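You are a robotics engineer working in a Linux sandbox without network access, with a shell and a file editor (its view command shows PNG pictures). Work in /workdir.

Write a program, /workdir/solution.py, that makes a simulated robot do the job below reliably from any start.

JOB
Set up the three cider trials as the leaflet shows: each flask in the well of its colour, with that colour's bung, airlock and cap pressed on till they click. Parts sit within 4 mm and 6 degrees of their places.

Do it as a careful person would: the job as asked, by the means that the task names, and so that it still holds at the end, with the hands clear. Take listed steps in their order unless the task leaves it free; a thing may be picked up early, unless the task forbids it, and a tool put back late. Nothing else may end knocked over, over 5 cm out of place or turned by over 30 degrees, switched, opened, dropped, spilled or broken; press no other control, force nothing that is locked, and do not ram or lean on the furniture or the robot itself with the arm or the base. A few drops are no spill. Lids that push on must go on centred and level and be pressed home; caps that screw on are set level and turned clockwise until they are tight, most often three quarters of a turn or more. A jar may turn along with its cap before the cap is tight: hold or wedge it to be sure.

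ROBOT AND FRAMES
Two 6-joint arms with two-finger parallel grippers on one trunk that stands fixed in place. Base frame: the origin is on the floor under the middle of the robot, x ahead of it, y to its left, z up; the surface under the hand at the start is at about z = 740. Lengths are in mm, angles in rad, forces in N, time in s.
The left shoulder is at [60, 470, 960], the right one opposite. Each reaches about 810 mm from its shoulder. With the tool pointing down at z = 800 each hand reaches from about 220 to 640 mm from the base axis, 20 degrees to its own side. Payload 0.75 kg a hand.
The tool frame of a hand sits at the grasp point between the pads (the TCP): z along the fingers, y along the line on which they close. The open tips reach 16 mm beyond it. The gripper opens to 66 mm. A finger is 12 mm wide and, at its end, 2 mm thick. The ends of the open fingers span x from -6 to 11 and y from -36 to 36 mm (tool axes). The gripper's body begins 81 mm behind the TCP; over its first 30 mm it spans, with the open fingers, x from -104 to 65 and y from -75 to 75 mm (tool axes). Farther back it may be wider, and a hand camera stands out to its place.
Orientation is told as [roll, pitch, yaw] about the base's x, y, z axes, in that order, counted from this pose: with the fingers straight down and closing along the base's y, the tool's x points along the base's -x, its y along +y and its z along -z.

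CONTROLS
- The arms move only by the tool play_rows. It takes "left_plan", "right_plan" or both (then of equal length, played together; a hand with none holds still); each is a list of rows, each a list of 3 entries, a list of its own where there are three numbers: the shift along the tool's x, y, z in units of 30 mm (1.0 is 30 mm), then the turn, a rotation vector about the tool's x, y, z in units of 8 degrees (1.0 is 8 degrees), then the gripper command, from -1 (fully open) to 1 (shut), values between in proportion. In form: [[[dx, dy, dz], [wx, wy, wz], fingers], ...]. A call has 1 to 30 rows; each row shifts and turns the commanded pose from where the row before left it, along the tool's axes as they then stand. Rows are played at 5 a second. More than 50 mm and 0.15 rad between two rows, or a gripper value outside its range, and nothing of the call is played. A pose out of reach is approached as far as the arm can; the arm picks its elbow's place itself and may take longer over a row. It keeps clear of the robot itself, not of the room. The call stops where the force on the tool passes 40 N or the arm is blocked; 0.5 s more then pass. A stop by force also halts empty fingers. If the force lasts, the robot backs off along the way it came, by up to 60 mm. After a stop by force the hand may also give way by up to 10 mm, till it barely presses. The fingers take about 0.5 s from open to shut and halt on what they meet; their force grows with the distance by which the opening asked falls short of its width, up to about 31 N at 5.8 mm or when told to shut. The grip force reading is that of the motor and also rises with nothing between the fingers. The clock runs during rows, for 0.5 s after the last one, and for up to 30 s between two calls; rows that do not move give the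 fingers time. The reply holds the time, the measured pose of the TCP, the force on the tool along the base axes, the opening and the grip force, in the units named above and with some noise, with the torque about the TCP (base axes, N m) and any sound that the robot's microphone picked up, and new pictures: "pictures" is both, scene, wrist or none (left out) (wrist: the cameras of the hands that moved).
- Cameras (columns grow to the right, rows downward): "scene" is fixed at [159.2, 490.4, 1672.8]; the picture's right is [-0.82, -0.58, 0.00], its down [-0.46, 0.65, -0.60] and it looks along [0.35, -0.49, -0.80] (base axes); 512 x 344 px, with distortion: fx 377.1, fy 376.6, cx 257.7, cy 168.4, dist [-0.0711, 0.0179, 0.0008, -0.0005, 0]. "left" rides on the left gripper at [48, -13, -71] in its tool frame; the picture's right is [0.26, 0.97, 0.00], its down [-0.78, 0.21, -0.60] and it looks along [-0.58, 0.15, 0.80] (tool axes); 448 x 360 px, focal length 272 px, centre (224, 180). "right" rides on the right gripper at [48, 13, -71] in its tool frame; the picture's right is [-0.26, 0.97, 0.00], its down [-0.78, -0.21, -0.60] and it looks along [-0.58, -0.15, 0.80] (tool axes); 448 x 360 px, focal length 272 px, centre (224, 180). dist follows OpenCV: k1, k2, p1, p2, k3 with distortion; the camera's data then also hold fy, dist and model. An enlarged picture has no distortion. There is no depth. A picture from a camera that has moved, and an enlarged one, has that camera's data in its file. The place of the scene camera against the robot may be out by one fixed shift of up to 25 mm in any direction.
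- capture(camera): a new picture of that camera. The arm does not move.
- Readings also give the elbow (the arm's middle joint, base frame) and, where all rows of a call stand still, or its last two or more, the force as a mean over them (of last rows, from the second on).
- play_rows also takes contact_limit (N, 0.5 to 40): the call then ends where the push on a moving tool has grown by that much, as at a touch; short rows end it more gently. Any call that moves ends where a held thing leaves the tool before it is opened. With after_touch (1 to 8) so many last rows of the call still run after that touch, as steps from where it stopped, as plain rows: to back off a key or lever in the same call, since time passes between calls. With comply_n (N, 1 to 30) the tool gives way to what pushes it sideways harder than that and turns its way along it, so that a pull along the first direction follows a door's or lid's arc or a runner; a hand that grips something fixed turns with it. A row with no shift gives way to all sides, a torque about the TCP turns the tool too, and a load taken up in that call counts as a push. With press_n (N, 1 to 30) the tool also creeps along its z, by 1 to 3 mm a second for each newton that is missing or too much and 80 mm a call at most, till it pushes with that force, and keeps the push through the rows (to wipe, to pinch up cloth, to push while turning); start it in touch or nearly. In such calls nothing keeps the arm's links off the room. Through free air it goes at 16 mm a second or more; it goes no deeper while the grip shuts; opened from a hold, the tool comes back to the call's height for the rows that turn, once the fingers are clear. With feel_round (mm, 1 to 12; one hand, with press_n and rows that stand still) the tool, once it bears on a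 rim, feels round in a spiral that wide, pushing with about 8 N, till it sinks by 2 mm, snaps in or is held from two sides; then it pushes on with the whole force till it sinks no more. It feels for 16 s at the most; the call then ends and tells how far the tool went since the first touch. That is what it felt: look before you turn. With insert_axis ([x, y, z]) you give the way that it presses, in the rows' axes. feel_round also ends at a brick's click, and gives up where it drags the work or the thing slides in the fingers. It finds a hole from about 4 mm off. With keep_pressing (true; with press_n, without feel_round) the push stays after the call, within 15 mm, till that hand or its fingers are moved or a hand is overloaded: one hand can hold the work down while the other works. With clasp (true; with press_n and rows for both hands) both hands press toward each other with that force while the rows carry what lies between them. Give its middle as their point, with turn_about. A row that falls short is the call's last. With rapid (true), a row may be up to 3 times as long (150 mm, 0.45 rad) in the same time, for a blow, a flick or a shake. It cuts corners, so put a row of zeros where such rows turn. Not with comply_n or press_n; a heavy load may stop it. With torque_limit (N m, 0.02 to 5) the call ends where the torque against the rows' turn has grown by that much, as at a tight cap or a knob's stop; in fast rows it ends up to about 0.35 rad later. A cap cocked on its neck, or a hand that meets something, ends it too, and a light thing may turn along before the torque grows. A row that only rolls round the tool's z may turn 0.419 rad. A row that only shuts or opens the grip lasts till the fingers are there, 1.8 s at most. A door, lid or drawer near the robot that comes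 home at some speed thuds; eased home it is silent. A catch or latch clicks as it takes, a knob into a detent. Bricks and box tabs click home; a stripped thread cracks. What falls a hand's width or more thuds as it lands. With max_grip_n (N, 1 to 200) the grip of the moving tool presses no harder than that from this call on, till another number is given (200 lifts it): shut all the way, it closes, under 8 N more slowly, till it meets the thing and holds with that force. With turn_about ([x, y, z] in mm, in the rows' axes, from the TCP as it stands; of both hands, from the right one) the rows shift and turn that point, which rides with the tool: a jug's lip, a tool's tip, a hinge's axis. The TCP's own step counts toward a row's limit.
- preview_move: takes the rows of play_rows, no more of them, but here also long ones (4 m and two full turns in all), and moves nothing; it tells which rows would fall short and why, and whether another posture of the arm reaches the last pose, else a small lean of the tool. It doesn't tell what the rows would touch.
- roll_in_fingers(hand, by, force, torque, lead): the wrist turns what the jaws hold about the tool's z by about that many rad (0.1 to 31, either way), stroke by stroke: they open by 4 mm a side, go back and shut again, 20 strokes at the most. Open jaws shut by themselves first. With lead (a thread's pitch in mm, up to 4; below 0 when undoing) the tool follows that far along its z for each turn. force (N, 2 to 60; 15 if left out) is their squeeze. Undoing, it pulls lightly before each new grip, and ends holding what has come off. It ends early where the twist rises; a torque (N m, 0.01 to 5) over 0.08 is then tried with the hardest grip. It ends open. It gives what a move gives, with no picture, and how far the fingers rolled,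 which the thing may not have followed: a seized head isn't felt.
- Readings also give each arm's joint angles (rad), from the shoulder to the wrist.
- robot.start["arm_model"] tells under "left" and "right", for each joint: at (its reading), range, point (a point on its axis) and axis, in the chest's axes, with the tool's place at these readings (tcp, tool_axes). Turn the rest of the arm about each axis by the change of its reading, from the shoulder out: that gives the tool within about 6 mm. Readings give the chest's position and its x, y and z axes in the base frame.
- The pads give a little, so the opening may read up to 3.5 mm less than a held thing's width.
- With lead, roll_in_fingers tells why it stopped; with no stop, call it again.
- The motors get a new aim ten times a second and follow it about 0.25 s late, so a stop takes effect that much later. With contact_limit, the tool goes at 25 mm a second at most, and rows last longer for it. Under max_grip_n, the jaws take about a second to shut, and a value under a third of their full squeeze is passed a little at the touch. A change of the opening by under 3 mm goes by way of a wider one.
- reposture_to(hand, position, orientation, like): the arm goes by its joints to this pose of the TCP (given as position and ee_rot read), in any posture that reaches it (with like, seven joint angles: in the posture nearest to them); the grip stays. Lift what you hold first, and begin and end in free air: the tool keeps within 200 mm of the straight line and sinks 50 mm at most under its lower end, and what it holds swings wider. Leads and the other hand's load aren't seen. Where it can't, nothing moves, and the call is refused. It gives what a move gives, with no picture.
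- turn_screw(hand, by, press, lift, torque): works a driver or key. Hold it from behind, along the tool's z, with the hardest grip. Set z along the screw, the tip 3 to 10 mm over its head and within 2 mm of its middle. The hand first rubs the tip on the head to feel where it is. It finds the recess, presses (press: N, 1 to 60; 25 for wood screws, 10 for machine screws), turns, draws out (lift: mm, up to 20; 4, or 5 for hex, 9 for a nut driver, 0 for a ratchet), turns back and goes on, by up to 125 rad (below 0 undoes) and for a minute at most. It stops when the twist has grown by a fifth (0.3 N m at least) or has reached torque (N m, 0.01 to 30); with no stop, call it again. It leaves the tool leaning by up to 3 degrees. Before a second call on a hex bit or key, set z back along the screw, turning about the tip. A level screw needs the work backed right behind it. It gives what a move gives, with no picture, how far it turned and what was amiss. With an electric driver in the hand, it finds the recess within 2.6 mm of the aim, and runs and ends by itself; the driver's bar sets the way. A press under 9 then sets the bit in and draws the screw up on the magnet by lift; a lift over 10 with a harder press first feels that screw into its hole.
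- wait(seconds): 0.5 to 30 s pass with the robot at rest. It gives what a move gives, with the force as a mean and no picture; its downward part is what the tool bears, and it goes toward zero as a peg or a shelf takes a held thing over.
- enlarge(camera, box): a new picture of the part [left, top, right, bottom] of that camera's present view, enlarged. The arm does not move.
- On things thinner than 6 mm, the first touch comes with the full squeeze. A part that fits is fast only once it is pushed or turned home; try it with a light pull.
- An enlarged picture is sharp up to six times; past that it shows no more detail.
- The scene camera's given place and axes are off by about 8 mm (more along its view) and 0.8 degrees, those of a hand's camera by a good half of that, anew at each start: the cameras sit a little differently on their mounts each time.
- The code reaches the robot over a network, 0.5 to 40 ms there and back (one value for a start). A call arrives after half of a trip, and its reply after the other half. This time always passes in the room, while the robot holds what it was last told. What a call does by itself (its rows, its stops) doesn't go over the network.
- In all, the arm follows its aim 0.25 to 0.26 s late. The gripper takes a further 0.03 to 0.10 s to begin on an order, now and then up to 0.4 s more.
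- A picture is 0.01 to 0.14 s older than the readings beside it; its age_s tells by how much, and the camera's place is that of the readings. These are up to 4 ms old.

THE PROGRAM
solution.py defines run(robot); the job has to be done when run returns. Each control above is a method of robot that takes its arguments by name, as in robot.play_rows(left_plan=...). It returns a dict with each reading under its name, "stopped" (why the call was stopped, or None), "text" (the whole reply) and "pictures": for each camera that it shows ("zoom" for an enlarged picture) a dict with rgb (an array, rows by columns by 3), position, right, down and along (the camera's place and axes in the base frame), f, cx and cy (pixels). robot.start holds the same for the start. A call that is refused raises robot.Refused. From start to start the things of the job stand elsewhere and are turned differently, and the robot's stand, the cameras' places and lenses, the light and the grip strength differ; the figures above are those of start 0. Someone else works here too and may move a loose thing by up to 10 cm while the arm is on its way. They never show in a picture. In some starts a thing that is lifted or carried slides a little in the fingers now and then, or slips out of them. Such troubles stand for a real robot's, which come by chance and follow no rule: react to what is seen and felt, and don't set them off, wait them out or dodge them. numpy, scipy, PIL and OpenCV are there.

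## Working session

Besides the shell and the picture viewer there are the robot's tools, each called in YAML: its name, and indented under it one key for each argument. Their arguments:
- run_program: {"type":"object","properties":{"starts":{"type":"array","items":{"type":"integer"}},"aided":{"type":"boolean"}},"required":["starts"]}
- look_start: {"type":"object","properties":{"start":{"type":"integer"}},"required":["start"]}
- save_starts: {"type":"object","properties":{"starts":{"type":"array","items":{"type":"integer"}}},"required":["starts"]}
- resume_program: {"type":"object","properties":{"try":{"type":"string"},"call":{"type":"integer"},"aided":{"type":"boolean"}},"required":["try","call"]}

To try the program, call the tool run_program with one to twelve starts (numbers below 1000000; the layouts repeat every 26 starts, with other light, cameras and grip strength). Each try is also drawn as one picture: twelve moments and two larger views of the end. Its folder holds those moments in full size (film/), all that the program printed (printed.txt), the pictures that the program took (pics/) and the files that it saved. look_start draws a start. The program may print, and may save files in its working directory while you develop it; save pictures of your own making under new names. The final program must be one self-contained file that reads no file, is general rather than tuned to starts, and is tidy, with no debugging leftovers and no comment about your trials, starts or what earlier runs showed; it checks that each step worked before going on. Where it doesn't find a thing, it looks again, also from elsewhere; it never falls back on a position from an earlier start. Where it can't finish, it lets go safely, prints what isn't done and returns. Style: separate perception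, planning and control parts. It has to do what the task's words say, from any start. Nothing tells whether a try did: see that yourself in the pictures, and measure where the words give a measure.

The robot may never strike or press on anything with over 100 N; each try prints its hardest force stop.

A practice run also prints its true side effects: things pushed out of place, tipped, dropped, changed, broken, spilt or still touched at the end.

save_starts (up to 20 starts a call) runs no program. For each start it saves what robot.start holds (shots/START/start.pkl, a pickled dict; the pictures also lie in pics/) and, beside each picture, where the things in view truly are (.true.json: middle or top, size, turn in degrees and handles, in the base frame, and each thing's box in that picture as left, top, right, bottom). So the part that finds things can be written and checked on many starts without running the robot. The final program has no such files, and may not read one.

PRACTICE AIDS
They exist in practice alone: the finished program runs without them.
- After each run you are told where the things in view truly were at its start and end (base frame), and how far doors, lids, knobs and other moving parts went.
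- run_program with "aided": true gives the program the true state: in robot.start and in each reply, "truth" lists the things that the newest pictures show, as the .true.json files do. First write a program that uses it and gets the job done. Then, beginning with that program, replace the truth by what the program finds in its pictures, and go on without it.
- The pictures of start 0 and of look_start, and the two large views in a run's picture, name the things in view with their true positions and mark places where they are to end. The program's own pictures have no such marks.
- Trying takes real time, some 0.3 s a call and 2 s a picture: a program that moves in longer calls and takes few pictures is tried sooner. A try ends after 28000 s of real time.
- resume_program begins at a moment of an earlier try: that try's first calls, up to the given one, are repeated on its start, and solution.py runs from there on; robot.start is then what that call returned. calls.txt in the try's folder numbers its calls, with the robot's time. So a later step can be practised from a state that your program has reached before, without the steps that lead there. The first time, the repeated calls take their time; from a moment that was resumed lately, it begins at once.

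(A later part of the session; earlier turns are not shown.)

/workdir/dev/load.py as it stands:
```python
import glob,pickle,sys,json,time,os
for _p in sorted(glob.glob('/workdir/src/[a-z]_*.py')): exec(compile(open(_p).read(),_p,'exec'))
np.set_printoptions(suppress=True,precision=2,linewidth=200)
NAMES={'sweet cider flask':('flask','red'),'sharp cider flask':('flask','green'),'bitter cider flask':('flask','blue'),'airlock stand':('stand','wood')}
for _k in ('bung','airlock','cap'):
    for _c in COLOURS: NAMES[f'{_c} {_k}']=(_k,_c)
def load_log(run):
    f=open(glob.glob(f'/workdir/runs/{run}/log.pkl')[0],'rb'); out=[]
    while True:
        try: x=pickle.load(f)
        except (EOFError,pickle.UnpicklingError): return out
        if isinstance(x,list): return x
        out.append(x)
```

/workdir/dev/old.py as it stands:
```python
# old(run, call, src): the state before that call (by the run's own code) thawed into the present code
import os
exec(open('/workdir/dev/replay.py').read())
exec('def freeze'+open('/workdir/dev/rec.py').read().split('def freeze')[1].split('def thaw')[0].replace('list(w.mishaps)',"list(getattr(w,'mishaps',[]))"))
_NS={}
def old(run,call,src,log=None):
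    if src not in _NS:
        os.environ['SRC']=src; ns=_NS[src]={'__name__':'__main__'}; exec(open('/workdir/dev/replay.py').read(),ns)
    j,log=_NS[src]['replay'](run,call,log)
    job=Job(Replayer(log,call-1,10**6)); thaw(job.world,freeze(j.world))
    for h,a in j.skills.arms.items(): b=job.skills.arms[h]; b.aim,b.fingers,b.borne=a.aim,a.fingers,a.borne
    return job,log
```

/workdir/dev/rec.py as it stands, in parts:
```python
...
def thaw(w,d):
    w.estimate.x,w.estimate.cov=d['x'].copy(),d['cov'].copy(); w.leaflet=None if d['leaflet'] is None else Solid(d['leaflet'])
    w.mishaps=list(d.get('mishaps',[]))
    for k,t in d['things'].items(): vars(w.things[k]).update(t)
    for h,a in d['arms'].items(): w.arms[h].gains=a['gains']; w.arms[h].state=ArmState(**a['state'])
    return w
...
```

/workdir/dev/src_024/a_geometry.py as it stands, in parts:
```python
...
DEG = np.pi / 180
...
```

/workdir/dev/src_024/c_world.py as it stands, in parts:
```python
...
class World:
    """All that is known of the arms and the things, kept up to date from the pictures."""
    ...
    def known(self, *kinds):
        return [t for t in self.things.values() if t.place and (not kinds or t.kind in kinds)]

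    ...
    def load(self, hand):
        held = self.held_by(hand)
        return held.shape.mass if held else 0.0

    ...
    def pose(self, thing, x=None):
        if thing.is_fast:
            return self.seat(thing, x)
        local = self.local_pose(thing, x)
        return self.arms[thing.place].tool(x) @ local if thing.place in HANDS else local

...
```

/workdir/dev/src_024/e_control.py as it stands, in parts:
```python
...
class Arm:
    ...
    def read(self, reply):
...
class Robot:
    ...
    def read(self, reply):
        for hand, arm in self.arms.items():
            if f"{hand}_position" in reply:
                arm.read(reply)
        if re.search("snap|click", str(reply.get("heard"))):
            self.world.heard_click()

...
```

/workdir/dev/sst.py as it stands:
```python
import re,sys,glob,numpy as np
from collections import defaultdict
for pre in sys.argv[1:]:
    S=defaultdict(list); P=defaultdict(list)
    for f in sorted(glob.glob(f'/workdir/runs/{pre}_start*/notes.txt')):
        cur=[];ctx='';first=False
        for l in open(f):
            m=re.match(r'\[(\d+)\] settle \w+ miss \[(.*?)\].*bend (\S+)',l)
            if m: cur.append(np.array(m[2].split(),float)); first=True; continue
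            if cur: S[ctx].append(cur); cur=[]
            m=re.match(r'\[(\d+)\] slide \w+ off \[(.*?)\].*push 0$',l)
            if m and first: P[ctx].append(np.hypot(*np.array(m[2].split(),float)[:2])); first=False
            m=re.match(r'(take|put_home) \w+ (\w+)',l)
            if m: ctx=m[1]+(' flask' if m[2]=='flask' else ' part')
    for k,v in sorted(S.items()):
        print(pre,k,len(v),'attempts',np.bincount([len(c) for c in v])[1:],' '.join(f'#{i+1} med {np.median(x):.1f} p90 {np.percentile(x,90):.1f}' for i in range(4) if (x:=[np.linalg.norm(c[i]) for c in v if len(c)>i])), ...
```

```bash
cd /workdir; python dev/sst.py 024; head -5 runs/024_start47/notes.txt | cut -c1-200; grep -n "^survey" runs/024_start*/notes.txt | cut -c1-160; python - <<'E'
import pickle,numpy as np
exec(open('/workdir/dev/old.py').read())
cp=pickle.load(open('/workdir/runs/024_start47/cp_survey.pkl','rb')); w=thaw(World(cp['start']),cp['world'])
for t in w.known(): print(t,w.pose(t)[:3,3].round(),t.trust)
print(w.leaflet.corners.round() if w.leaflet else None)
for h,a in w.arms.items(): print(h,(w.estimate.x[a.offsets]/DEG).round(1),w.estimate.x[a.mounting].round(2),a.gains)
E
```

```text
024 put_home flask 34 attempts [11 14  6  3] #1 med 1.8 p90 3.3 #2 med 1.2 p90 1.9 #3 med 1.0 p90 1.6 #4 med 1.2 p90 2.4 | press side med 0.6 p90 1.3
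024 put_home part 104 attempts [41 34 20  9] #1 med 1.8 p90 3.7 #2 med 1.3 p90 2.8 #3 med 1.3 p90 3.6 #4 med 2.8 p90 4.2 | press side med 0.7 p90 1.8
024 take flask 43 attempts [39  4] #1 med 1.2 p90 1.8 #2 med 1.7 p90 1.8 
024 take part 134 attempts [99 25  4  6] #1 med 1.5 p90 2.8 #2 med 1.1 p90 3.2 #3 med 2.2 p90 3.7 #4 med 3.1 p90 4.3 
[1] open left 66 -> 66.1
[2] travel left n=1 to [ 330.  500. 1060.] z [-0.  0. -1.] off [ 0.4 -0.4 -0.3] [ 0.11  0.11 -0.  ]
[3] open right 66 -> 66.1
[4] travel right n=1 to [ 330. -498. 1057.] z [-0. -0. -1.] off [ 0.5  2.  -2.7] [-0.11  0.17 -0.11]
[5] travel left n=1 to [ 320.  380. 1000.] z [-0.25  0.08 -0.97] off [-0.1  0.   0.4] [-0.06  0.16  0.08]
runs/024_start27/notes.txt:20:survey 13 97s rf:7 gf:7 bf:5 rb:13 ra:9@1 rc:12 gb:11 ga:11@0 gc:10 bb:10 ba:10@0 bc:10 ws:12 True
runs/024_start28/notes.txt:18:survey 12 94s rf:4 gf:3 bf:3 rb:5 ra:7@-2 rc:5 gb:5 ga:5@1 gc:3 bb:3 ba:4@-1 bc:3 ws:5 True
runs/024_start42/notes.txt:34:survey 21 145s rf:8 gf:12 bf:10 rb:1 ra:5@-1 rc:5 gb:5 ga:4@-1 gc:6 bb:3 ba:6@1 bc:7 ws:4 True
runs/024_start44/notes.txt:18:survey 12 101s rf:4 gf:4 bf:2 rb:4 ra:2@-0 rc:2 gb:5 ga:5@0 gc:4 bb:4 ba:4@-1 bc:6 ws:4 True
runs/024_start45/notes.txt:18:survey 12 74s rf:2 gf:3 bf:4 rb:4 ra:3@-1 rc:3 gb:5 ga:4@-0 gc:4 bb:3 ba:4@-1 bc:4 ws:4 True
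runs/024_start47/notes.txt:47:survey 28 193s rf:4 gf:2 blue flask:MISSING rb:3 ra:4@0 rc:5 gb:7 ga:5@0 gc:6 bb:6 ba:6@0 blue cap:MISSING wood stand:MISSING True
runs/024_start48/notes.txt:18:survey 12 100s rf:4 gf:6 bf:4 rb:4 ra:3@0 rc:6 gb:4 ga:5@-1 gc:5 bb:4 ba:1@1 bc:2 ws:5 True
runs/024_start50/notes.txt:18:survey 12 81s rf:3 gf:3 bf:1 rb:2 ra:4@-0 rc:3 gb:4 ga:5@1 gc:4 bb:3 ba:5@0 bc:2 ws:3 True
runs/024_start51/notes.txt:18:survey 12 99s rf:8 gf:8 bf:6 rb:4 ra:4@-0 rc:5 gb:3 ga:5@0 gc:4 bb:4 ba:4@-2 bc:6 ws:4 True
runs/024_start52/notes.txt:18:survey 12 92s rf:4 gf:3 bf:4 rb:6 ra:42@1 rc:6 gb:6 ga:4@1 gc:7 bb:4 ba:6@0 bc:6 ws:6 True
runs/024_start61/notes.txt:18:survey 12 107s rf:8 gf:7 bf:8 rb:7 ra:7@2 rc:7 gb:7 ga:7@-0 gc:8 bb:7 ba:6@-1 bc:7 ws:7 True
runs/024_start63/notes.txt:17:survey 12 80s rf:4 gf:6 bf:5 rb:6 ra:5@-0 rc:3 gb:6 ga:5@-0 gc:4 bb:2 ba:2@-0 bc:2 ws:5 True
green well [493.   3. 772.] 3
red well [493. 113. 772.] 3
blue well [ 494. -106.  772.] 2
green flask [297. -48. 740.] 3
red flask [ 558. -346.  740.] 3
green bung [686. 434. 740.] 3
red bung [327.  87. 740.] 3
blue bung [517. 418. 740.] 3
green airlock [404. 289. 756.] 3
red airlock [388. 104. 756.] 3
blue airlock [479. 552. 756.] 3
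green cap [699. 326. 740.] 3
red cap [479. 299. 740.] 3
[[ 425. -248.  740.]
 [ 429.  265.  740.]
 [ 617. -250.  740.]
 [ 622.  263.  740.]
 [ 560. -250. 1005.]
 [ 564.  264. 1005.]]
left [ 0.2  0.3 -0.1  0.6  1.6  0.2] [-3.35  4.2   0.34 -0.01  0.01  0.02] [0.97 0.99 1.04]
right [-0.   0.2  0.1  1.3 -1.1 -0.4] [-4.99 -4.73 11.2  -0.    0.    0.01] [0.99 0.99 1.03]
```

```bash
cd /workdir; cat dev/pic.py; python - <<'E'
exec(open('/workdir/dev/load.py').read())
log=load_log('024_start47'); print([i for i,(n,k,r) in enumerate(log[:70]) if n=='capture'])
E
```

```text
# pic.py run out cols call... : montage of the pictures of those calls
import sys,pickle,numpy as np,cv2
exec(open('/workdir/dev/load.py').read())
log=load_log(sys.argv[1]); cols=int(sys.argv[2]); ims=[]
for c in map(int,sys.argv[3:]):
    p=log[c][2].get('pictures') or {}
    for k,v in p.items():
        im=cv2.resize(np.ascontiguousarray(v['rgb'][...,::-1]),(448,360)); cv2.putText(im,f'{c} {log[c][1].get("camera")}',(4,14),0,0.5,(0,255,255)); ims.append(im)
while len(ims)%cols: ims.append(np.zeros_like(ims[0]))
cv2.imwrite('/workdir/dev/m.png',np.vstack([np.hstack(ims[i:i+cols]) for i in range(0,len(ims),cols)]))
[6, 8, 10, 12, 14, 16, 18, 20, 22, 24, 26, 28, 30, 32, 35, 37, 39, 41, 43, 45, 47, 49, 51, 53, 55, 57, 59, 61, 63, 67, 69]
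```

```bash
cd /workdir; ls; wc -l src/*; ls dev | head -80; ls runs | tail -30
```

```text
dev
pics
runs
shots
solution.py
src
start0
   350 src/a_geometry.py
   436 src/b_perception.py
   496 src/c_world.py
   572 src/d_planning.py
   230 src/e_control.py
   254 src/f_skills.py
   107 src/g_job.py
  2445 total
a.png
arg.txt
ba0.py
base.py
build.py
cache.pkl
cache.py
cl.py
colstat.py
cover.py
crops.py
e1.py
e2.py
e3.py
early.py
ed.py
ex.sh
far1.py
far2.py
far3.py
far4.py
fitfinger.py
fitflask.py
fitshape.py
fitshape2.py
fl.py
fl2.py
fl3.py
fr.py
fr2.py
fric.py
fric2.py
fric3.py
fric4.py
full.py
g.png
grip.py
jumps.py
kin0.py
lagan.py
lay.py
layouts.pkl
load.py
m.png
m0.png
m1.png
m2.png
mklay.py
mklay2.py
mont.py
montage.py
nud.py
o1.txt
o2.txt
old.py
p1.py
p2.py
p3.py
p4.py
p5.py
p6.py
pb.py
pic.py
poses5.pkl
prof.out
q4.py
q5.py
quant.py
quant2.py
quant3.py
ramp.png
rec.py
replay.py
rk.py
s1.py
s2.py
s3.py
sim0.py
sim1.py
src_022
019_start0
019_start16
019_start2
019_start9
020_start14
021_start14
022_start10
022_start16
022_start6
022_start9
023_start26
023_start30
023_start35
023_start37
023_start38
023_start40
023_start41
023_start46
024_start27
024_start28
024_start42
024_start44
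024_start45
024_start47
024_start48
024_start50
024_start51
024_start52
024_start61
024_start63
```

```bash
cd /workdir; cat src/a_geometry.py; cat src/b_perception.py | head -420
```

```text
"""Sets up the three cider trials: flasks into their wells, then bungs, airlocks and caps.

The parts of this file, in order:
  geometry    poses, convex solids, the shapes of the things and of the hand, arm kinematics
  perception  outlines found in the hand cameras' pictures, and a filter that estimates from
              them where the things are and how far the arms' readings are off
  planning    grasps, places to set a thing down, viewpoints and collision-free paths
  control     arm moves with friction fed forward, grips and presses
  job         the leaflet's steps, each one checked before the next

Lengths are in mm, angles in rad, forces in N. A pose is a 4 x 4 matrix.
"""
import contextlib
import functools
import itertools
import re
from dataclasses import dataclass, field

import cv2
import numpy as np
from scipy import ndimage
from scipy.sparse.csgraph import dijkstra
from scipy.spatial import ConvexHull
from scipy.spatial.transform import Rotation

# ======================================================================================
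# Geometry
# ======================================================================================

DEG = np.pi / 180
UP = np.array([0.0, 0.0, 1.0])
GRAVITY = 9.81
TABLE = 740.0
TABLE_AREA = ((190.0, 860.0), (-720.0, 720.0))
HANDS = ("left", "right")
SIDE = {"left": 1, "right": -1}
COLOURS = ("green", "red", "blue")
FINGERS_DOWN = np.diag([-1.0, 1.0, -1.0])
FULL_OPENING = 66.0


def other(hand):
    return HANDS[1 - HANDS.index(hand)]


def norm(vector):
    return float(np.linalg.norm(vector))


def rotation(vector):
    return cv2.Rodrigues(np.asarray(vector, float))[0]


def rotation_vector(matrix):
    return Rotation.from_matrix(matrix[:3, :3]).as_rotvec()


def turn_about(axis, angles):
    """Rotation matrices about a coordinate axis."""
    i, j = (axis + 1) % 3, (axis + 2) % 3
    matrices = np.zeros(np.shape(angles) + (3, 3))
    matrices[..., axis, axis] = 1
    matrices[..., i, i] = matrices[..., j, j] = np.cos(angles)
    matrices[..., j, i] = np.sin(angles)
    matrices[..., i, j] = -matrices[..., j, i]
    return matrices


turn_x, turn_y, turn_z = (functools.partial(turn_about, axis) for axis in range(3))


def make_pose(position=np.zeros(3), axes=np.eye(3)):
    pose = np.zeros(np.broadcast_shapes(np.shape(position)[:-1], axes.shape[:-2]) + (4, 4))
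    pose[..., :3, :3], pose[..., :3, 3], pose[..., 3, 3] = axes, position, 1
    return pose


def inverse(pose):
    return make_pose(-pose[:3, :3].T @ pose[:3, 3], pose[:3, :3].T)


def transform(pose, points):
    return points @ pose[:3, :3].T + pose[:3, 3]


def shifted(pose, shift):
    return make_pose(pose[..., :3, 3] + shift, pose[..., :3, :3])


def blend(start, end, share):
    turn = rotation(share * rotation_vector(end @ inverse(start)))
    return make_pose(start[:3, 3] + share * (end[:3, 3] - start[:3, 3]), turn @ start[:3, :3])


def angle_between(a, b):
    return float(np.arctan2(norm(np.cross(a, b)), a @ b))


def shortest_turn(a, b):
    """The rotation that takes direction a to direction b."""
    axis = np.cross(a, b)
    return rotation(axis / max(norm(axis), 1e-9) * angle_between(a, b))


def leaning(azimuth, tilt):
    """Tool axes with the fingers leaning from straight down towards the azimuth."""
    return turn_z(azimuth) @ turn_y(-tilt) @ FINGERS_DOWN


def lying(azimuth):
    """Axes of a thing on its side: z level towards the azimuth, y up."""
    along = np.array([np.cos(azimuth), np.sin(azimuth), 0.0])
    return np.stack([np.cross(UP, along), UP, along], axis=1)


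def azimuth_of(vector):
    return float(np.arctan2(vector[1], vector[0]))


def circle(radius, z, count):
    angles = np.linspace(0, 2 * np.pi, count, endpoint=False)
    return np.stack([radius * np.cos(angles), radius * np.sin(angles), np.full(count, z)], axis=1)


def revolved(profile, count=16):
    return np.vstack([circle(radius, z, count) for radius, z in profile])


def box(xs, ys, zs):
    return np.array(list(itertools.product(xs, ys, zs)), float)


class Solid:
    """A convex body, given by its corners."""

    def __init__(self, corners, planes=None):
        if planes is None:
            planes = np.unique(ConvexHull(corners).equations.round(5), axis=0)
        self.corners, self.planes = corners, planes
        self.centre = corners.mean(axis=0)
        self.radius = np.linalg.norm(corners - self.centre, axis=1).max()
        self.top = corners[:, 2].max()

    def at(self, pose):
        normals = self.planes[:, :3] @ pose[:3, :3].T
        offsets = self.planes[:, 3] - normals @ pose[:3, 3]
        return Solid(transform(pose, self.corners), np.column_stack([normals, offsets]))

    def grown(self, margin):
        return Solid(self.corners, self.planes - [0, 0, 0, margin])

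    def distance(self, points):
        return (points @ self.planes[:, :3].T + self.planes[:, 3]).max(axis=1)

    def hides(self, eye, points, margin):
        """Which lines of sight pass through the body grown by the margin."""
        start = self.planes[:, :3] @ eye + self.planes[:, 3] - margin
        slope = (points - eye) @ self.planes[:, :3].T
        crossing = -start / np.where(np.abs(slope) < 1e-9, 1e-9, slope)
        enter = np.where(slope < 0, crossing, 0).max(axis=1)
        leave = np.where(slope >= 0, crossing, 1).min(axis=1)
        return np.maximum(enter, 0) < np.minimum(leave, 1)

    def surface(self, spacing):
        """Points spread over the faces, about the given distance apart."""
        points = [self.corners]
        for a, b, c in self.corners[ConvexHull(self.corners).simplices]:
            steps = int(np.ceil(max(norm(a - b), norm(b - c), norm(c - a)) / spacing * 2))
            points += [[a + (b - a) * i / steps + (c - a) * j / steps]
                       for i in range(steps + 1) for j in range(steps + 1 - i)]
        points = np.vstack(points)
        _, first = np.unique(np.round(points / spacing), axis=0, return_index=True)
        return points[np.union1d(first, np.arange(len(self.corners)))]


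class Shape:
    """A kind of thing, with z along its axis from its foot: its body and its coloured parts."""

    def __init__(self, body, marks=(), height=0.0, width=0.0, mass=0.0):
        self.body = [Solid(corners) for corners in body]
        self.marks = list(marks)
        self.height, self.width, self.mass = height, width, mass
        self.skin = np.vstack([solid.surface(12) for solid in self.body] or [np.zeros((1, 3))])


PLUG, HEAD = [(10.5, 0), (12.4, 6), (12.4, 15)], [(17, 15), (17, 28), (16, 29)]
STEM, COLLAR = [(3, 0), (3.8, 4), (3.8, 14)], [(7.8, 14), (7.8, 30)]
CUP, BELL = [(8, 30), (16, 34.5), (16, 76)], [(10.5, 44), (10.5, 61), (8.5, 64)]
LID = [(19.5, 0), (19.5, 14.5), (18.5, 16)]
BELLY, NECK = [(40, 0), (40, 80), (18, 98)], [(18, 98), (18, 130)]
BAND_RADIUS, BAND_HEIGHTS, FOAM_HEIGHT = 40.2, (35.0, 60.0), 73.0
RING_RADII = (44.3, 50.4)
BLOCK = box((-26, 26), (-10, 10), (-85, 85))
LEAFLET_WIDTH, LEAFLET_HEIGHT, LEAFLET_DEPTH, LEAFLET_LEAN = 420.0, 265.0, 193.0, 27 * DEG
RACK_HEIGHT, RACK_REACH, WELL_DEPTH = 32.5, 58.0, 22.5

SHAPES = {
    "flask": Shape([revolved(BELLY), revolved(NECK)],
                   [revolved([(BAND_RADIUS, z) for z in BAND_HEIGHTS], 36)], 130, 36, 0.5),
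    "bung": Shape([revolved(PLUG), revolved(HEAD)],
                  [revolved(PLUG, 36), revolved(HEAD, 36)], 29, 34, 0.02),
    "airlock": Shape([revolved(STEM), revolved(COLLAR), revolved(CUP)],
                     [revolved(STEM, 24), revolved(COLLAR, 24)], 76, 32, 0.02),
    "cap": Shape([revolved(LID)], [revolved(LID, 36)], 16, 39, 0.01),
    "well": Shape([], [circle(RING_RADII[1], 0, 36)]),
    "stand": Shape([BLOCK], [BLOCK]),
}
PARTS = ("bung", "airlock", "cap")
STACK = ("flask",) + PARTS
REST_HEIGHT = {"flask": 0, "bung": 0, "airlock": 16, "cap": 0, "well": RACK_HEIGHT, "stand": 10}
LYING_KINDS = ("airlock", "stand")
SEAT_HEIGHT = {"flask": -WELL_DEPTH, "bung": 116.5, "airlock": 14.5, "cap": 66.0}
SEAT_DEPTH = {"flask": WELL_DEPTH, "bung": 13.5, "airlock": 14.5, "cap": 10.0}

# The hand in its tool frame. A finger is given from its pad outwards, along +y.
TIP_Z, TIP_X = 14.7, (-0.3, 9.1)
FINGER_END = np.array([(x, y, TIP_Z) for x in TIP_X for y in (-0.35, 2.6)]
                      + [(-12.6, 2.6, -24), (20.5, 2.6, -24), (-12.6, 17.3, -24), (17.5, 17.3, -24)])
FINGER_ROOT = np.vstack([FINGER_END[4:], box((-29, 31), (3, 28), (-50, -58)),
                         box((-24, 24), (3, 26), (-80,))])
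FINGER = [Solid(FINGER_END), Solid(FINGER_ROOT)]
HAND_BODY = [Solid(corners) for corners in (
    box((-25, 25), (-75, 75), (-102, -80)),
    box((-28, 28), (-26, 26), (-225, -102)),
    np.vstack([box((-104, -70), (-25, 25), (-135, -104)), box((-60, -25), (-25, 25), (-146, -120))]),
    np.vstack([box((44, 68), (-27, 27), (-82,)), box((56,), (-27, 27), (-94, -70)),
               box((25,), (-10, 10), (-98, -88))]))]
FINGER_SKIN = np.vstack([FINGER[0].surface(6), FINGER[1].surface(14)])
BODY_SKIN = np.vstack([solid.surface(16) for solid in HAND_BODY])
FOREARM_RADIUS = 38.0


def finger_frames(opening):
    """The frames of the two fingers in the tool frame; the second one is mirrored."""
    return [make_pose([0, side * opening / 2, 0], np.diag([1.0, side, 1.0])) for side in (1, -1)]


def finger_solids(tool, opening):
    return [solid.at(tool @ frame) for frame in finger_frames(opening) for solid in FINGER]


def finger_skin(opening):
    skin = FINGER_SKIN + [0, opening / 2, 0]
    return np.vstack([skin, skin * [1, -1, 1]])


def backed_out(tool, distance):
    """The tool raised along its pads, so that open fingers slide past what lies between them."""
    way = UP - tool[..., 2, 1:2] * tool[..., :3, 1]
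    return shifted(tool, distance * way / (np.linalg.norm(way, axis=-1, keepdims=True) + 1e-9))


OPEN_HAND_SKIN = np.vstack([finger_skin(FULL_OPENING), BODY_SKIN])


class Kinematics:
    """One arm. Joints: waist, shoulder, elbow, forearm roll, wrist pitch, wrist roll."""

    TOOL_AXES = np.array([[0.0, 0, 1], [0, 1, 0], [-1, 0, 0]])
    JOINTS = [0, 1, 3, 4, 5, 6]
    END_MARGINS = np.array([0.1, 0.02, 0.1, 0.1, 0.1, 0.1])
    LEAST_WRIST_BEND = 0.22
    LEAST_ELBOW_BEND = 0.26
    MOST_FOREARM_ROLL = 2.0

    def __init__(self, model, chest):
        points = np.array(model["point"]) + chest
        self.shoulder = points[1]
        upper_arm = points[3] - points[1]
        self.upper, self.fore = norm(upper_arm), norm(points[5] - points[3])
        self.hand = norm(np.array(model["tcp"]) + chest - points[5])
        mirror = np.sign(model["axis"][0][2])
        self.signs = np.array([mirror, 1, 1, mirror, 1, mirror])
        waist, shoulder = self.from_reading(model["at"])[:2]
        self.crank = np.arctan2(upper_arm @ turn_z(waist)[:, 0], upper_arm[2]) - shoulder
        ranges = np.sort(np.array(model["range"])[self.JOINTS] * self.signs[:, None], axis=1)
        self.low, self.high = ranges[:, 0] + self.END_MARGINS, ranges[:, 1] - self.END_MARGINS
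        self.low[2], self.low[4] = self.crank + self.LEAST_ELBOW_BEND, self.LEAST_WRIST_BEND
        self.low[3], self.high[3] = -self.MOST_FOREARM_ROLL, self.MOST_FOREARM_ROLL

    def from_reading(self, angles):
        return np.array(angles)[self.JOINTS] * self.signs

    def links(self, q):
        """The elbow, the wrist, the forearm's axes and the tool's pose."""
        waist = turn_z(q[..., 0])
        elbow = self.shoulder + (waist @ turn_y(q[..., 1] + self.crank))[..., 2] * self.upper
        forearm = waist @ turn_y(q[..., 1] + q[..., 2] - np.pi / 2)
        wrist = elbow + forearm[..., 0] * self.fore
        axes = forearm @ turn_x(q[..., 3]) @ turn_y(q[..., 4]) @ turn_x(q[..., 5]) @ self.TOOL_AXES
        return elbow, wrist, forearm, make_pose(wrist + axes[..., 2] * self.hand, axes)

    def forward(self, q):
        return self.links(q)[3]

    def solve(self, tools):
        """Joint angles with the elbow up and the wrist bent down; NaN where a pose is too far."""
        to_wrist = tools[..., :3, 3] - tools[..., :3, 2] * self.hand - self.shoulder
        span = np.linalg.norm(to_wrist, axis=-1)
        span = np.where((span > 100) & (span < self.upper + self.fore), span, np.nan)
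        bend = np.arccos((span ** 2 - self.upper ** 2 - self.fore ** 2) / (2 * self.upper * self.fore))
        lift = np.arctan2(self.fore * np.sin(bend), self.upper + self.fore * np.cos(bend))
        waist, elbow = np.arctan2(to_wrist[..., 1], to_wrist[..., 0]), bend + self.crank
        shoulder = np.arccos(to_wrist[..., 2] / span) - lift - self.crank
        forearm = turn_z(waist) @ turn_y(shoulder + elbow - np.pi / 2)
        m = np.swapaxes(forearm, -1, -2) @ tools[..., :3, :3] @ self.TOOL_AXES.T
        return np.stack([waist, shoulder, elbow, np.arctan2(m[..., 1, 0], -m[..., 2, 0]),
                         np.arccos(np.clip(m[..., 0, 0], -1, 1)), np.arctan2(m[..., 0, 1], m[..., 0, 2])], axis=-1)

    def allows(self, q, slack=0.0):
        """Whether postures keep clear of the joints' ends and of singularities."""
        return np.all((q >= self.low - slack) & (q <= self.high + slack), axis=-1)

    def strain(self, q, pressing):
        """How ill postures suit fine work: stretched, near a singularity, or soft in the forearm's roll."""
        stretched = np.maximum(0.6 - (q[..., 2] - self.crank), 0) / 0.34
        straight_wrist = np.maximum(0.5 - q[..., 4], 0) / 0.28
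        sway = np.abs(np.sin(q[..., 3]) * np.sin(q[..., 4]))
        return (0.6 * stretched ** 2 + 0.6 * straight_wrist ** 2 + (4 if pressing else 0.5) * sway
                + 0.2 * q[..., 3] ** 2 + 0.05 * q[..., 5] ** 2)

    def efforts(self, postures, lever=200):
        """How far the hand moves from each posture to the next; a turn counts as at the end of the lever."""
        tools = self.forward(postures)
        cosines = ((tools[1:, ..., :3, :3] * tools[:-1, ..., :3, :3]).sum(axis=(-1, -2)) - 1) / 2
        shifts = np.linalg.norm(np.diff(tools[..., :3, 3], axis=0), axis=-1)
        return np.maximum(shifts, lever * np.arccos(cosines.clip(-1, 1)))

    def effort(self, a, b):
        return self.efforts(np.linspace(a, b, 4)).sum(axis=0)

    def gravity(self, q, load):
        """Rough torques (N m) of the arm's weight and of a load (kg) about the joints."""
        elbow, wrist, forearm, tool = self.links(q)
        masses = [(0.8, (self.shoulder + elbow) / 2), (0.7, (elbow + wrist) / 2),
                  (0.8, tool[..., :3, 3] - 120 * tool[..., :3, 2]), (load, tool[..., :3, 3])]
        joints = [(forearm[..., 1], self.shoulder, 0), (forearm[..., 1], elbow, 1),
                  (forearm[..., 0], wrist, 2), ((forearm @ turn_x(q[..., 3]))[..., 1], wrist, 2)]
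        torques = np.zeros(q.shape)
        for j, (axis, pivot, first) in enumerate(joints, start=1):
            lever = sum(mass * (centre - pivot) for mass, centre in masses[first:])
            torques[..., j] = GRAVITY / 1000 * (lever[..., 0] * axis[..., 1] - lever[..., 1] * axis[..., 0])
        return torques
< truncated lines 344-477 >
...+ 1e-9)


def band_outline(project, eye):
    """The edges of that side of a flask's label which faces the eye."""
    half = np.arccos(min(BAND_RADIUS / max(norm(eye[:2]), 1.0), 0.99))
    low, high = BAND_HEIGHTS

    def on_band(angle, z):
        angle, z = np.broadcast_arrays(azimuth_of(eye) + angle, z)
        return np.column_stack([BAND_RADIUS * np.cos(angle), BAND_RADIUS * np.sin(angle), z])

    arc, post = np.linspace(-0.85, 0.85, 24) * half, np.linspace(low + 3, high - 3, 7)
    edges = [(on_band(arc, z), on_band(arc + 0.02, z), on_band(arc, (low + high) / 2)) for z in (low, high)]
    edges += [(on_band(a, post), on_band(a, post + 1), on_band(a * 0.7, post)) for a in (-half, half)]
    points, ahead, inward = (np.vstack(part) for part in zip(*edges))
    along = project(ahead) - project(points)
    normals = np.column_stack([along[:, 1], -along[:, 0]]) / (np.linalg.norm(along, axis=1)[:, None] + 1e-9)
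    return points, normals * np.sign((normals * (project(points) - project(inward))).sum(axis=1))[:, None]


def airlock_outline(project, eye):
    """Stem and collar, and which of their points the clear cup leaves bare. Seen from the cup's open end,
    the outline is rather that of the bell inside."""
    airlock, (radius, top) = SHAPES["airlock"], CUP[-1]
    points, normals = silhouette(airlock.marks, project)
    bare = ~airlock.body[-1].hides(eye, points, 0.3)
    if eye[2] > top + 20:
        bell, bell_normals = silhouette([revolved(BELL, 36)], project)
        at_mouth = bell + (eye - bell) * (top - bell[:, 2:]) / (eye[2] - bell[:, 2:])
        seen = np.linalg.norm(at_mouth[:, :2], axis=1) < radius - 1.5
        if seen.mean() > 0.25:
            return np.vstack([points[bare], bell[seen]]), np.vstack([normals[bare], bell_normals[seen]]), True
    return points, normals, bare


@dataclass
class Scene:
    """What can keep a thing's outline from being seen: solids, and parts of its own colour."""
    solids: list
    same_colour: list = field(default_factory=list)


def outline(kind, pose, picture, camera, scene):
    """The outline of a thing's coloured parts: local points, normals, and which are in sight."""
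    def project(local):
        return picture.project(camera, transform(pose, local))

    eye, bare = transform(inverse(pose), camera[:3, 3]), True
    if kind == "well":
        points, normals = ring_outline(project)
    elif kind == "flask":
        points, normals = band_outline(project, eye)
        bare = np.arctan2(eye[2] - BAND_HEIGHTS[0], norm(eye[:2]) - BAND_RADIUS) < 68 * DEG
    elif kind == "airlock":
        points, normals, bare = airlock_outline(project, eye)
    else:
        points, normals = silhouette(SHAPES[kind].marks, project)
    pixels, placed = project(points), transform(pose, points)
    in_sight = bare & picture.contains(pixels) & ((placed - camera[:3, 3]) @ camera[:3, 2] > 20)
    ray = placed.mean(axis=0) - camera[:3, 3]
    spread = np.linalg.norm(points - points.mean(axis=0), axis=1).max()
    for solid in scene.solids:
        towards = solid.centre - camera[:3, 3]
        if norm(towards - ray * np.clip(towards @ ray / (ray @ ray), 0, 1)) < solid.radius + spread + 2:
            in_sight &= ~solid.hides(camera[:3, 3], placed, 0.5)
    for mark in scene.same_colour:
        if np.all((mark - camera[:3, 3]) @ camera[:3, 2] > 20):
            in_sight &= ~covered(picture.project(camera, mark), pixels, 2.0)
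    return points, normals, in_sight


def nudged(pose, change):
    """The pose shifted in its parent's frame and tipped about its own x and y."""
    return make_pose(pose[:3, 3] + change[:3], pose[:3, :3] @ rotation([change[3], change[4], 0]))


# The share of an outline that must lie on edges: for a thing that is expected there, and for a new find.
MATCH_TO_TRACK = {"flask": 0.5, "stand": 0.6, "well": 0.7, "bung": 0.62, "airlock": 0.68, "cap": 0.58}
MATCH_TO_FIND = {"flask": 0.6, "stand": 0.7, "well": 0.8, "bung": 0.8, "airlock": 0.8, "cap": 0.8}


@dataclass
class Sighting:
    """A shape fitted to a picture, with the edges that bear it out."""
    kind: str
    colour: str
    pose: np.ndarray
    points: np.ndarray
    normals: np.ndarray
    edges: np.ndarray
    scale: float
    swelling: float
    in_sight: float
    match: float
    vividness: float

    @property
    def convincing(self):
        flawless = self.match > 0.95 and self.kind in ("bung", "cap")
        return (self.match > MATCH_TO_FIND[self.kind] and self.in_sight > (0.35 if flawless else 0.5)
                and abs(self.swelling) < 0.8 + 0.6 * self.scale)

    @property
    def score(self):
        return self.match + 0.25 * self.in_sight + self.vividness


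def fit_outline(kind, colour, guess, spread, reach, picture, camera, scene):
    """Moves the guess, within about its spread, till its outline lies on the picture's edges."""
    middle = transform(guess, SHAPES[kind].marks[-1].mean(axis=0))
    depth = (middle - camera[:3, 3]) @ camera[:3, 2]
    if depth < 40:
        return None
    scale = picture.focal / depth
    mask = picture.labels[colour] if kind == "flask" else picture.masks[colour]
    if kind in ("flask", "stand"):
        mask = cv2.morphologyEx(mask, cv2.MORPH_CLOSE, np.ones((int(3 * scale) * 2 + 3,) * 2, np.uint8))
    tolerance = max(1.3, (1.6 if kind in ("flask", "stand") else 0.9) * scale)
    reaches = np.geomspace(max(reach * scale, 2 * tolerance), 1.5 * tolerance, 6)
    change, spread = np.zeros(6), np.append(spread, 0.6 + 0.3 * scale)
    for step, span in enumerate([*reaches, tolerance]):
        pose = nudged(guess, change)
        points, normals, in_sight = outline(kind, pose, picture, camera, scene)
        if in_sight.sum() < 8:
            return None
        points, normals = points[in_sight], normals[in_sight]
        pixels = picture.project(camera, transform(pose, points))
        where = picture.strength[colour], pixels + normals * change[5], normals, span
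        offsets, found = find_edges(mask, *where)
        if kind in ("bung", "cap"):
            pale_offsets, pale_found = find_edges(picture.pale[colour], *where)
            offsets, found = np.where(found, offsets, pale_offsets), found | pale_found
        if found.sum() < 8:
            return None
        if step == len(reaches):
            break
        slopes = np.column_stack([
            ((picture.project(camera, transform(nudged(guess, change + d), points)) - pixels)
             * normals).sum(axis=1) / d.sum() for d in np.diag([0.1, 0.1, 0.1, 1e-3, 1e-3, 0])[:5]]
            + [np.ones(len(points))])
        weights = found / (1 + (offsets / (0.5 * span)) ** 2) * 24 / len(points) / (0.2 * span) ** 2
        normal = slopes.T @ (slopes * weights[:, None]) + np.diag(spread ** -2.0)
        change += np.linalg.solve(normal, slopes.T @ (weights * offsets) - change / spread ** 2)
    found &= np.abs(offsets) < tolerance
    edges = pixels + normals * (offsets + change[5])[:, None]
    vividness = sample(picture.strength[colour], edges - normals * 2.5 * scale).mean()
    return Sighting(kind, colour, pose, points[found], normals[found], edges[found],
                    scale, change[5], in_sight.mean(), found.mean(), vividness)


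def shows_colour(kind, colour, pose, picture, camera, scene):
    """Whether the picture has a part's colour just inside most of the outline that it would have."""
    points, normals, in_sight = outline(kind, pose, picture, camera, scene)
    inside = picture.project(camera, transform(pose, points)) - 3 * normals
    return sample(picture.pale[colour], inside[in_sight]).mean() > 0.75


def top_has_hole(sighting, picture, camera):
    """Whether the middle of a round part's top is darker than the rest of it; None if unclear."""
    height = SHAPES[sighting.kind].height
    if angle_between(sighting.pose[:3, 2], camera[:3, 3] - sighting.pose[:3, 3]) > 68 * DEG:
        return None
    middle, rim = (sample(picture.value, picture.project(camera, transform(sighting.pose, ring)))
                   for ring in (revolved([(1, height), (3, height)]), circle(11, height, 16)))
    return bool(np.percentile(middle, 25) < 0.8 * np.median(rim))


def shows_foam(sighting, picture, camera):
    """Whether the foam on the cider is where a sighted flask would have it."""
    pixels = picture.project(camera, transform(sighting.pose, revolved([(14, FOAM_HEIGHT), (28, FOAM_HEIGHT)])))
    return (sample(picture.masks["foam"], pixels) * picture.contains(pixels)).mean() > 0.45


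def resting_pose(kind, position, azimuth=0.0, floor=TABLE):
    axes = lying(azimuth) if kind in LYING_KINDS else np.eye(3)
    return make_pose([position[0], position[1], floor + REST_HEIGHT[kind]], axes)


def is_lying(pose):
    return abs(pose[2, 2]) < 0.7


def resting_spread(pose, across, height, tilt):
    return np.array([across, across, height, tilt, 0.5 if is_lying(pose) else tilt])


def on_table(position):
    return all(low < value < high for value, (low, high) in zip(position, TABLE_AREA))


def template_guesses(kind, mask, picture, camera):
    """Places where the mask, seen from above, looks most like a well's ring or like the stand."""
    cell = 3.0
    xs, ys = (np.arange(low, high, cell) for low, high in TABLE_AREA)
    z = TABLE + REST_HEIGHT[kind] + (7 if kind == "stand" else 0)
    grid = np.stack(np.meshgrid(xs, ys, [z], indexing="ij"), axis=-1)[:, :, 0]
    pixels = picture.project(camera, grid)
    above = sample(mask, pixels) * picture.contains(pixels)
    u, v = np.mgrid[-36:37, -36:37] * cell
    guesses = []
    for azimuth in np.arange(0, np.pi, 10 * DEG) if kind == "stand" else [0.0]:
        if kind == "stand":
            c, s = np.cos(azimuth), np.sin(azimuth)
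            beyond = np.maximum(np.abs(u * c + v * s) - 85, np.abs(v * c - u * s) - 26)
        else:
            beyond = np.abs(np.hypot(u, v) - np.mean(RING_RADII)) - 4
        core, surround = beyond < 0, (beyond > 6) & (beyond < 18)
        response = cv2.filter2D(above, -1, (core / core.sum() - surround / surround.sum()).astype(np.float32))
        i, j = np.unravel_index(response.argmax(), response.shape)
        guesses.append((response[i, j], resting_pose(kind, (xs[i], ys[j]), azimuth)))
    strength, pose = max(guesses, key=lambda guess: guess[0])
    return [pose] if strength > (0.5 if kind == "stand" else 0.15) else []


def blob_guesses(kind, mask, picture, camera, floor=TABLE):
    """Poses on a level floor in which a thing of this kind could explain a patch of the mask."""
    middle = floor + {"flask": np.mean(BAND_HEIGHTS), "bung": 22, "airlock": 16, "cap": 11}[kind]
    least, most = {"flask": (200, 4000), "bung": (350, 3000), "airlock": (70, 2500), "cap": (350, 3000)}[kind]
    if kind == "flask":
        mask = cv2.morphologyEx(mask, cv2.MORPH_CLOSE, np.ones((5, 5), np.uint8))
    count, labels, stats, centroids = cv2.connectedComponentsWithStats(mask)
    guesses = []
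    for label in np.nonzero(stats[1:, cv2.CC_STAT_AREA] >= 20)[0] + 1:
        spot = picture.on_plane(camera, centroids[label] + 0.5, middle)
        if spot is None or not on_table(spot):
            continue
        scale = picture.focal / ((spot - camera[:3, 3]) @ camera[:3, 2])
        area = stats[label, cv2.CC_STAT_AREA] / scale ** 2
        if not least < area < most:
            continue
        if kind == "flask":
            away = turn_z(azimuth_of(spot - camera[:3, 3]))
            guesses += [resting_pose(kind, spot + away @ [28, side, 0]) for side in (0, -22, 22)]
            continue
        depth = cv2.distanceTransform((labels == label).astype(np.uint8), cv2.DIST_L2, 5) / scale
        for _ in range(3):
            row, column = np.unravel_index(depth.argmax(), depth.shape)
            spot = picture.on_plane(camera, [column + 0.5, row + 0.5], middle)
            if spot is None or depth.max() < (3 if kind == "airlock" else 9):
                break
            if kind != "airlock":
                guesses.append(resting_pose(kind, spot, floor=floor))
            elif depth.max() < 13:
                guesses += [resting_pose(kind, spot - 21 * lying(azimuth)[:, 2], azimuth, floor)
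                            for azimuth in np.arange(8) * np.pi / 4]
            if kind == "airlock" and floor == TABLE and depth.max() < 17:
                upright = ((picture.on_plane(camera, [column, row], floor + 4 + z), z) for z in (20, 61))
                guesses += [make_pose(point - z * UP) for point, z in upright if point is not None]
            cv2.circle(depth, (int(column), int(row)), int(max(24, 1.6 * depth.max()) * scale), 0, -1)
    return guesses


def finger_edges(darkest, picture, mount, reach):
    """Outline points of the open fingertips in the tool frame, their normals and their edges."""
    points, normals = [], []
    for frame in finger_frames(picture.states[picture.hand].opening):
        tip, tip_normals = silhouette([transform(frame, FINGER_END)], lambda p: picture.project(mount, p))
        near_end = tip[:, 2] > -14
        points.append(tip[near_end])
        normals.append(tip_normals[near_end])
    points, normals = np.vstack(points), np.vstack(normals)
    pixels = picture.project(mount, points)
    level = cv2.threshold((darkest * 255).clip(0, 255).astype(np.uint8), 0, 255, cv2.THRESH_OTSU)[0] / 255
    offsets, found = find_edges((darkest < level).astype(np.uint8), -darkest, pixels, normals, reach)
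    found &= picture.contains(pixels)
    return points[found], normals[found], (pixels + normals * offsets[:, None])[found]


def triangulate(shots):
    """Points in space from the features that pairs of pictures share; shots are (picture, camera)."""
    sift, matcher = cv2.SIFT_create(), cv2.BFMatcher()
    features = []
    for picture, camera in shots:
        keys, descriptors = sift.detectAndCompute(cv2.cvtColor(picture.rgb, cv2.COLOR_RGB2GRAY), None)
        if len(keys) > 10:
            rays = picture.rays(camera, np.array([key.pt for key in keys]) + 0.5)
            features.append((camera[:3, 3], rays / np.linalg.norm(rays, axis=1, keepdims=True), descriptors))
    points = []
    for (eye_a, rays_a, seen_a), (eye_b, rays_b, seen_b) in itertools.combinations(features, 2):
        for best, second in matcher.knnMatch(seen_a, seen_b, k=2):
            a, b = rays_a[best.queryIdx], rays_b[best.trainIdx]
            if best.distance < 0.8 * second.distance and a @ b < np.cos(8 * DEG):
                lengths = np.linalg.solve([[1, -a @ b], [a @ b, -1]], [(eye_b - eye_a) @ a, (eye_b - eye_a) @ b])
                ends = eye_a + a * lengths[0], eye_b + b * lengths[1]
                if lengths.min() > 120 and norm(ends[0] - ends[1]) < 5:
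                    points.append(np.mean(ends, axis=0))
    return np.reshape(points, (-1, 3))


def find_leaflet(points):
    """The leaning sheet on which most of the raised points lie, as a solid, or None."""
    points = points[(points[:, 2] > TABLE + 15) & (points[:, 2] < TABLE + LEAFLET_HEIGHT)]
    if len(points) < 15:
```

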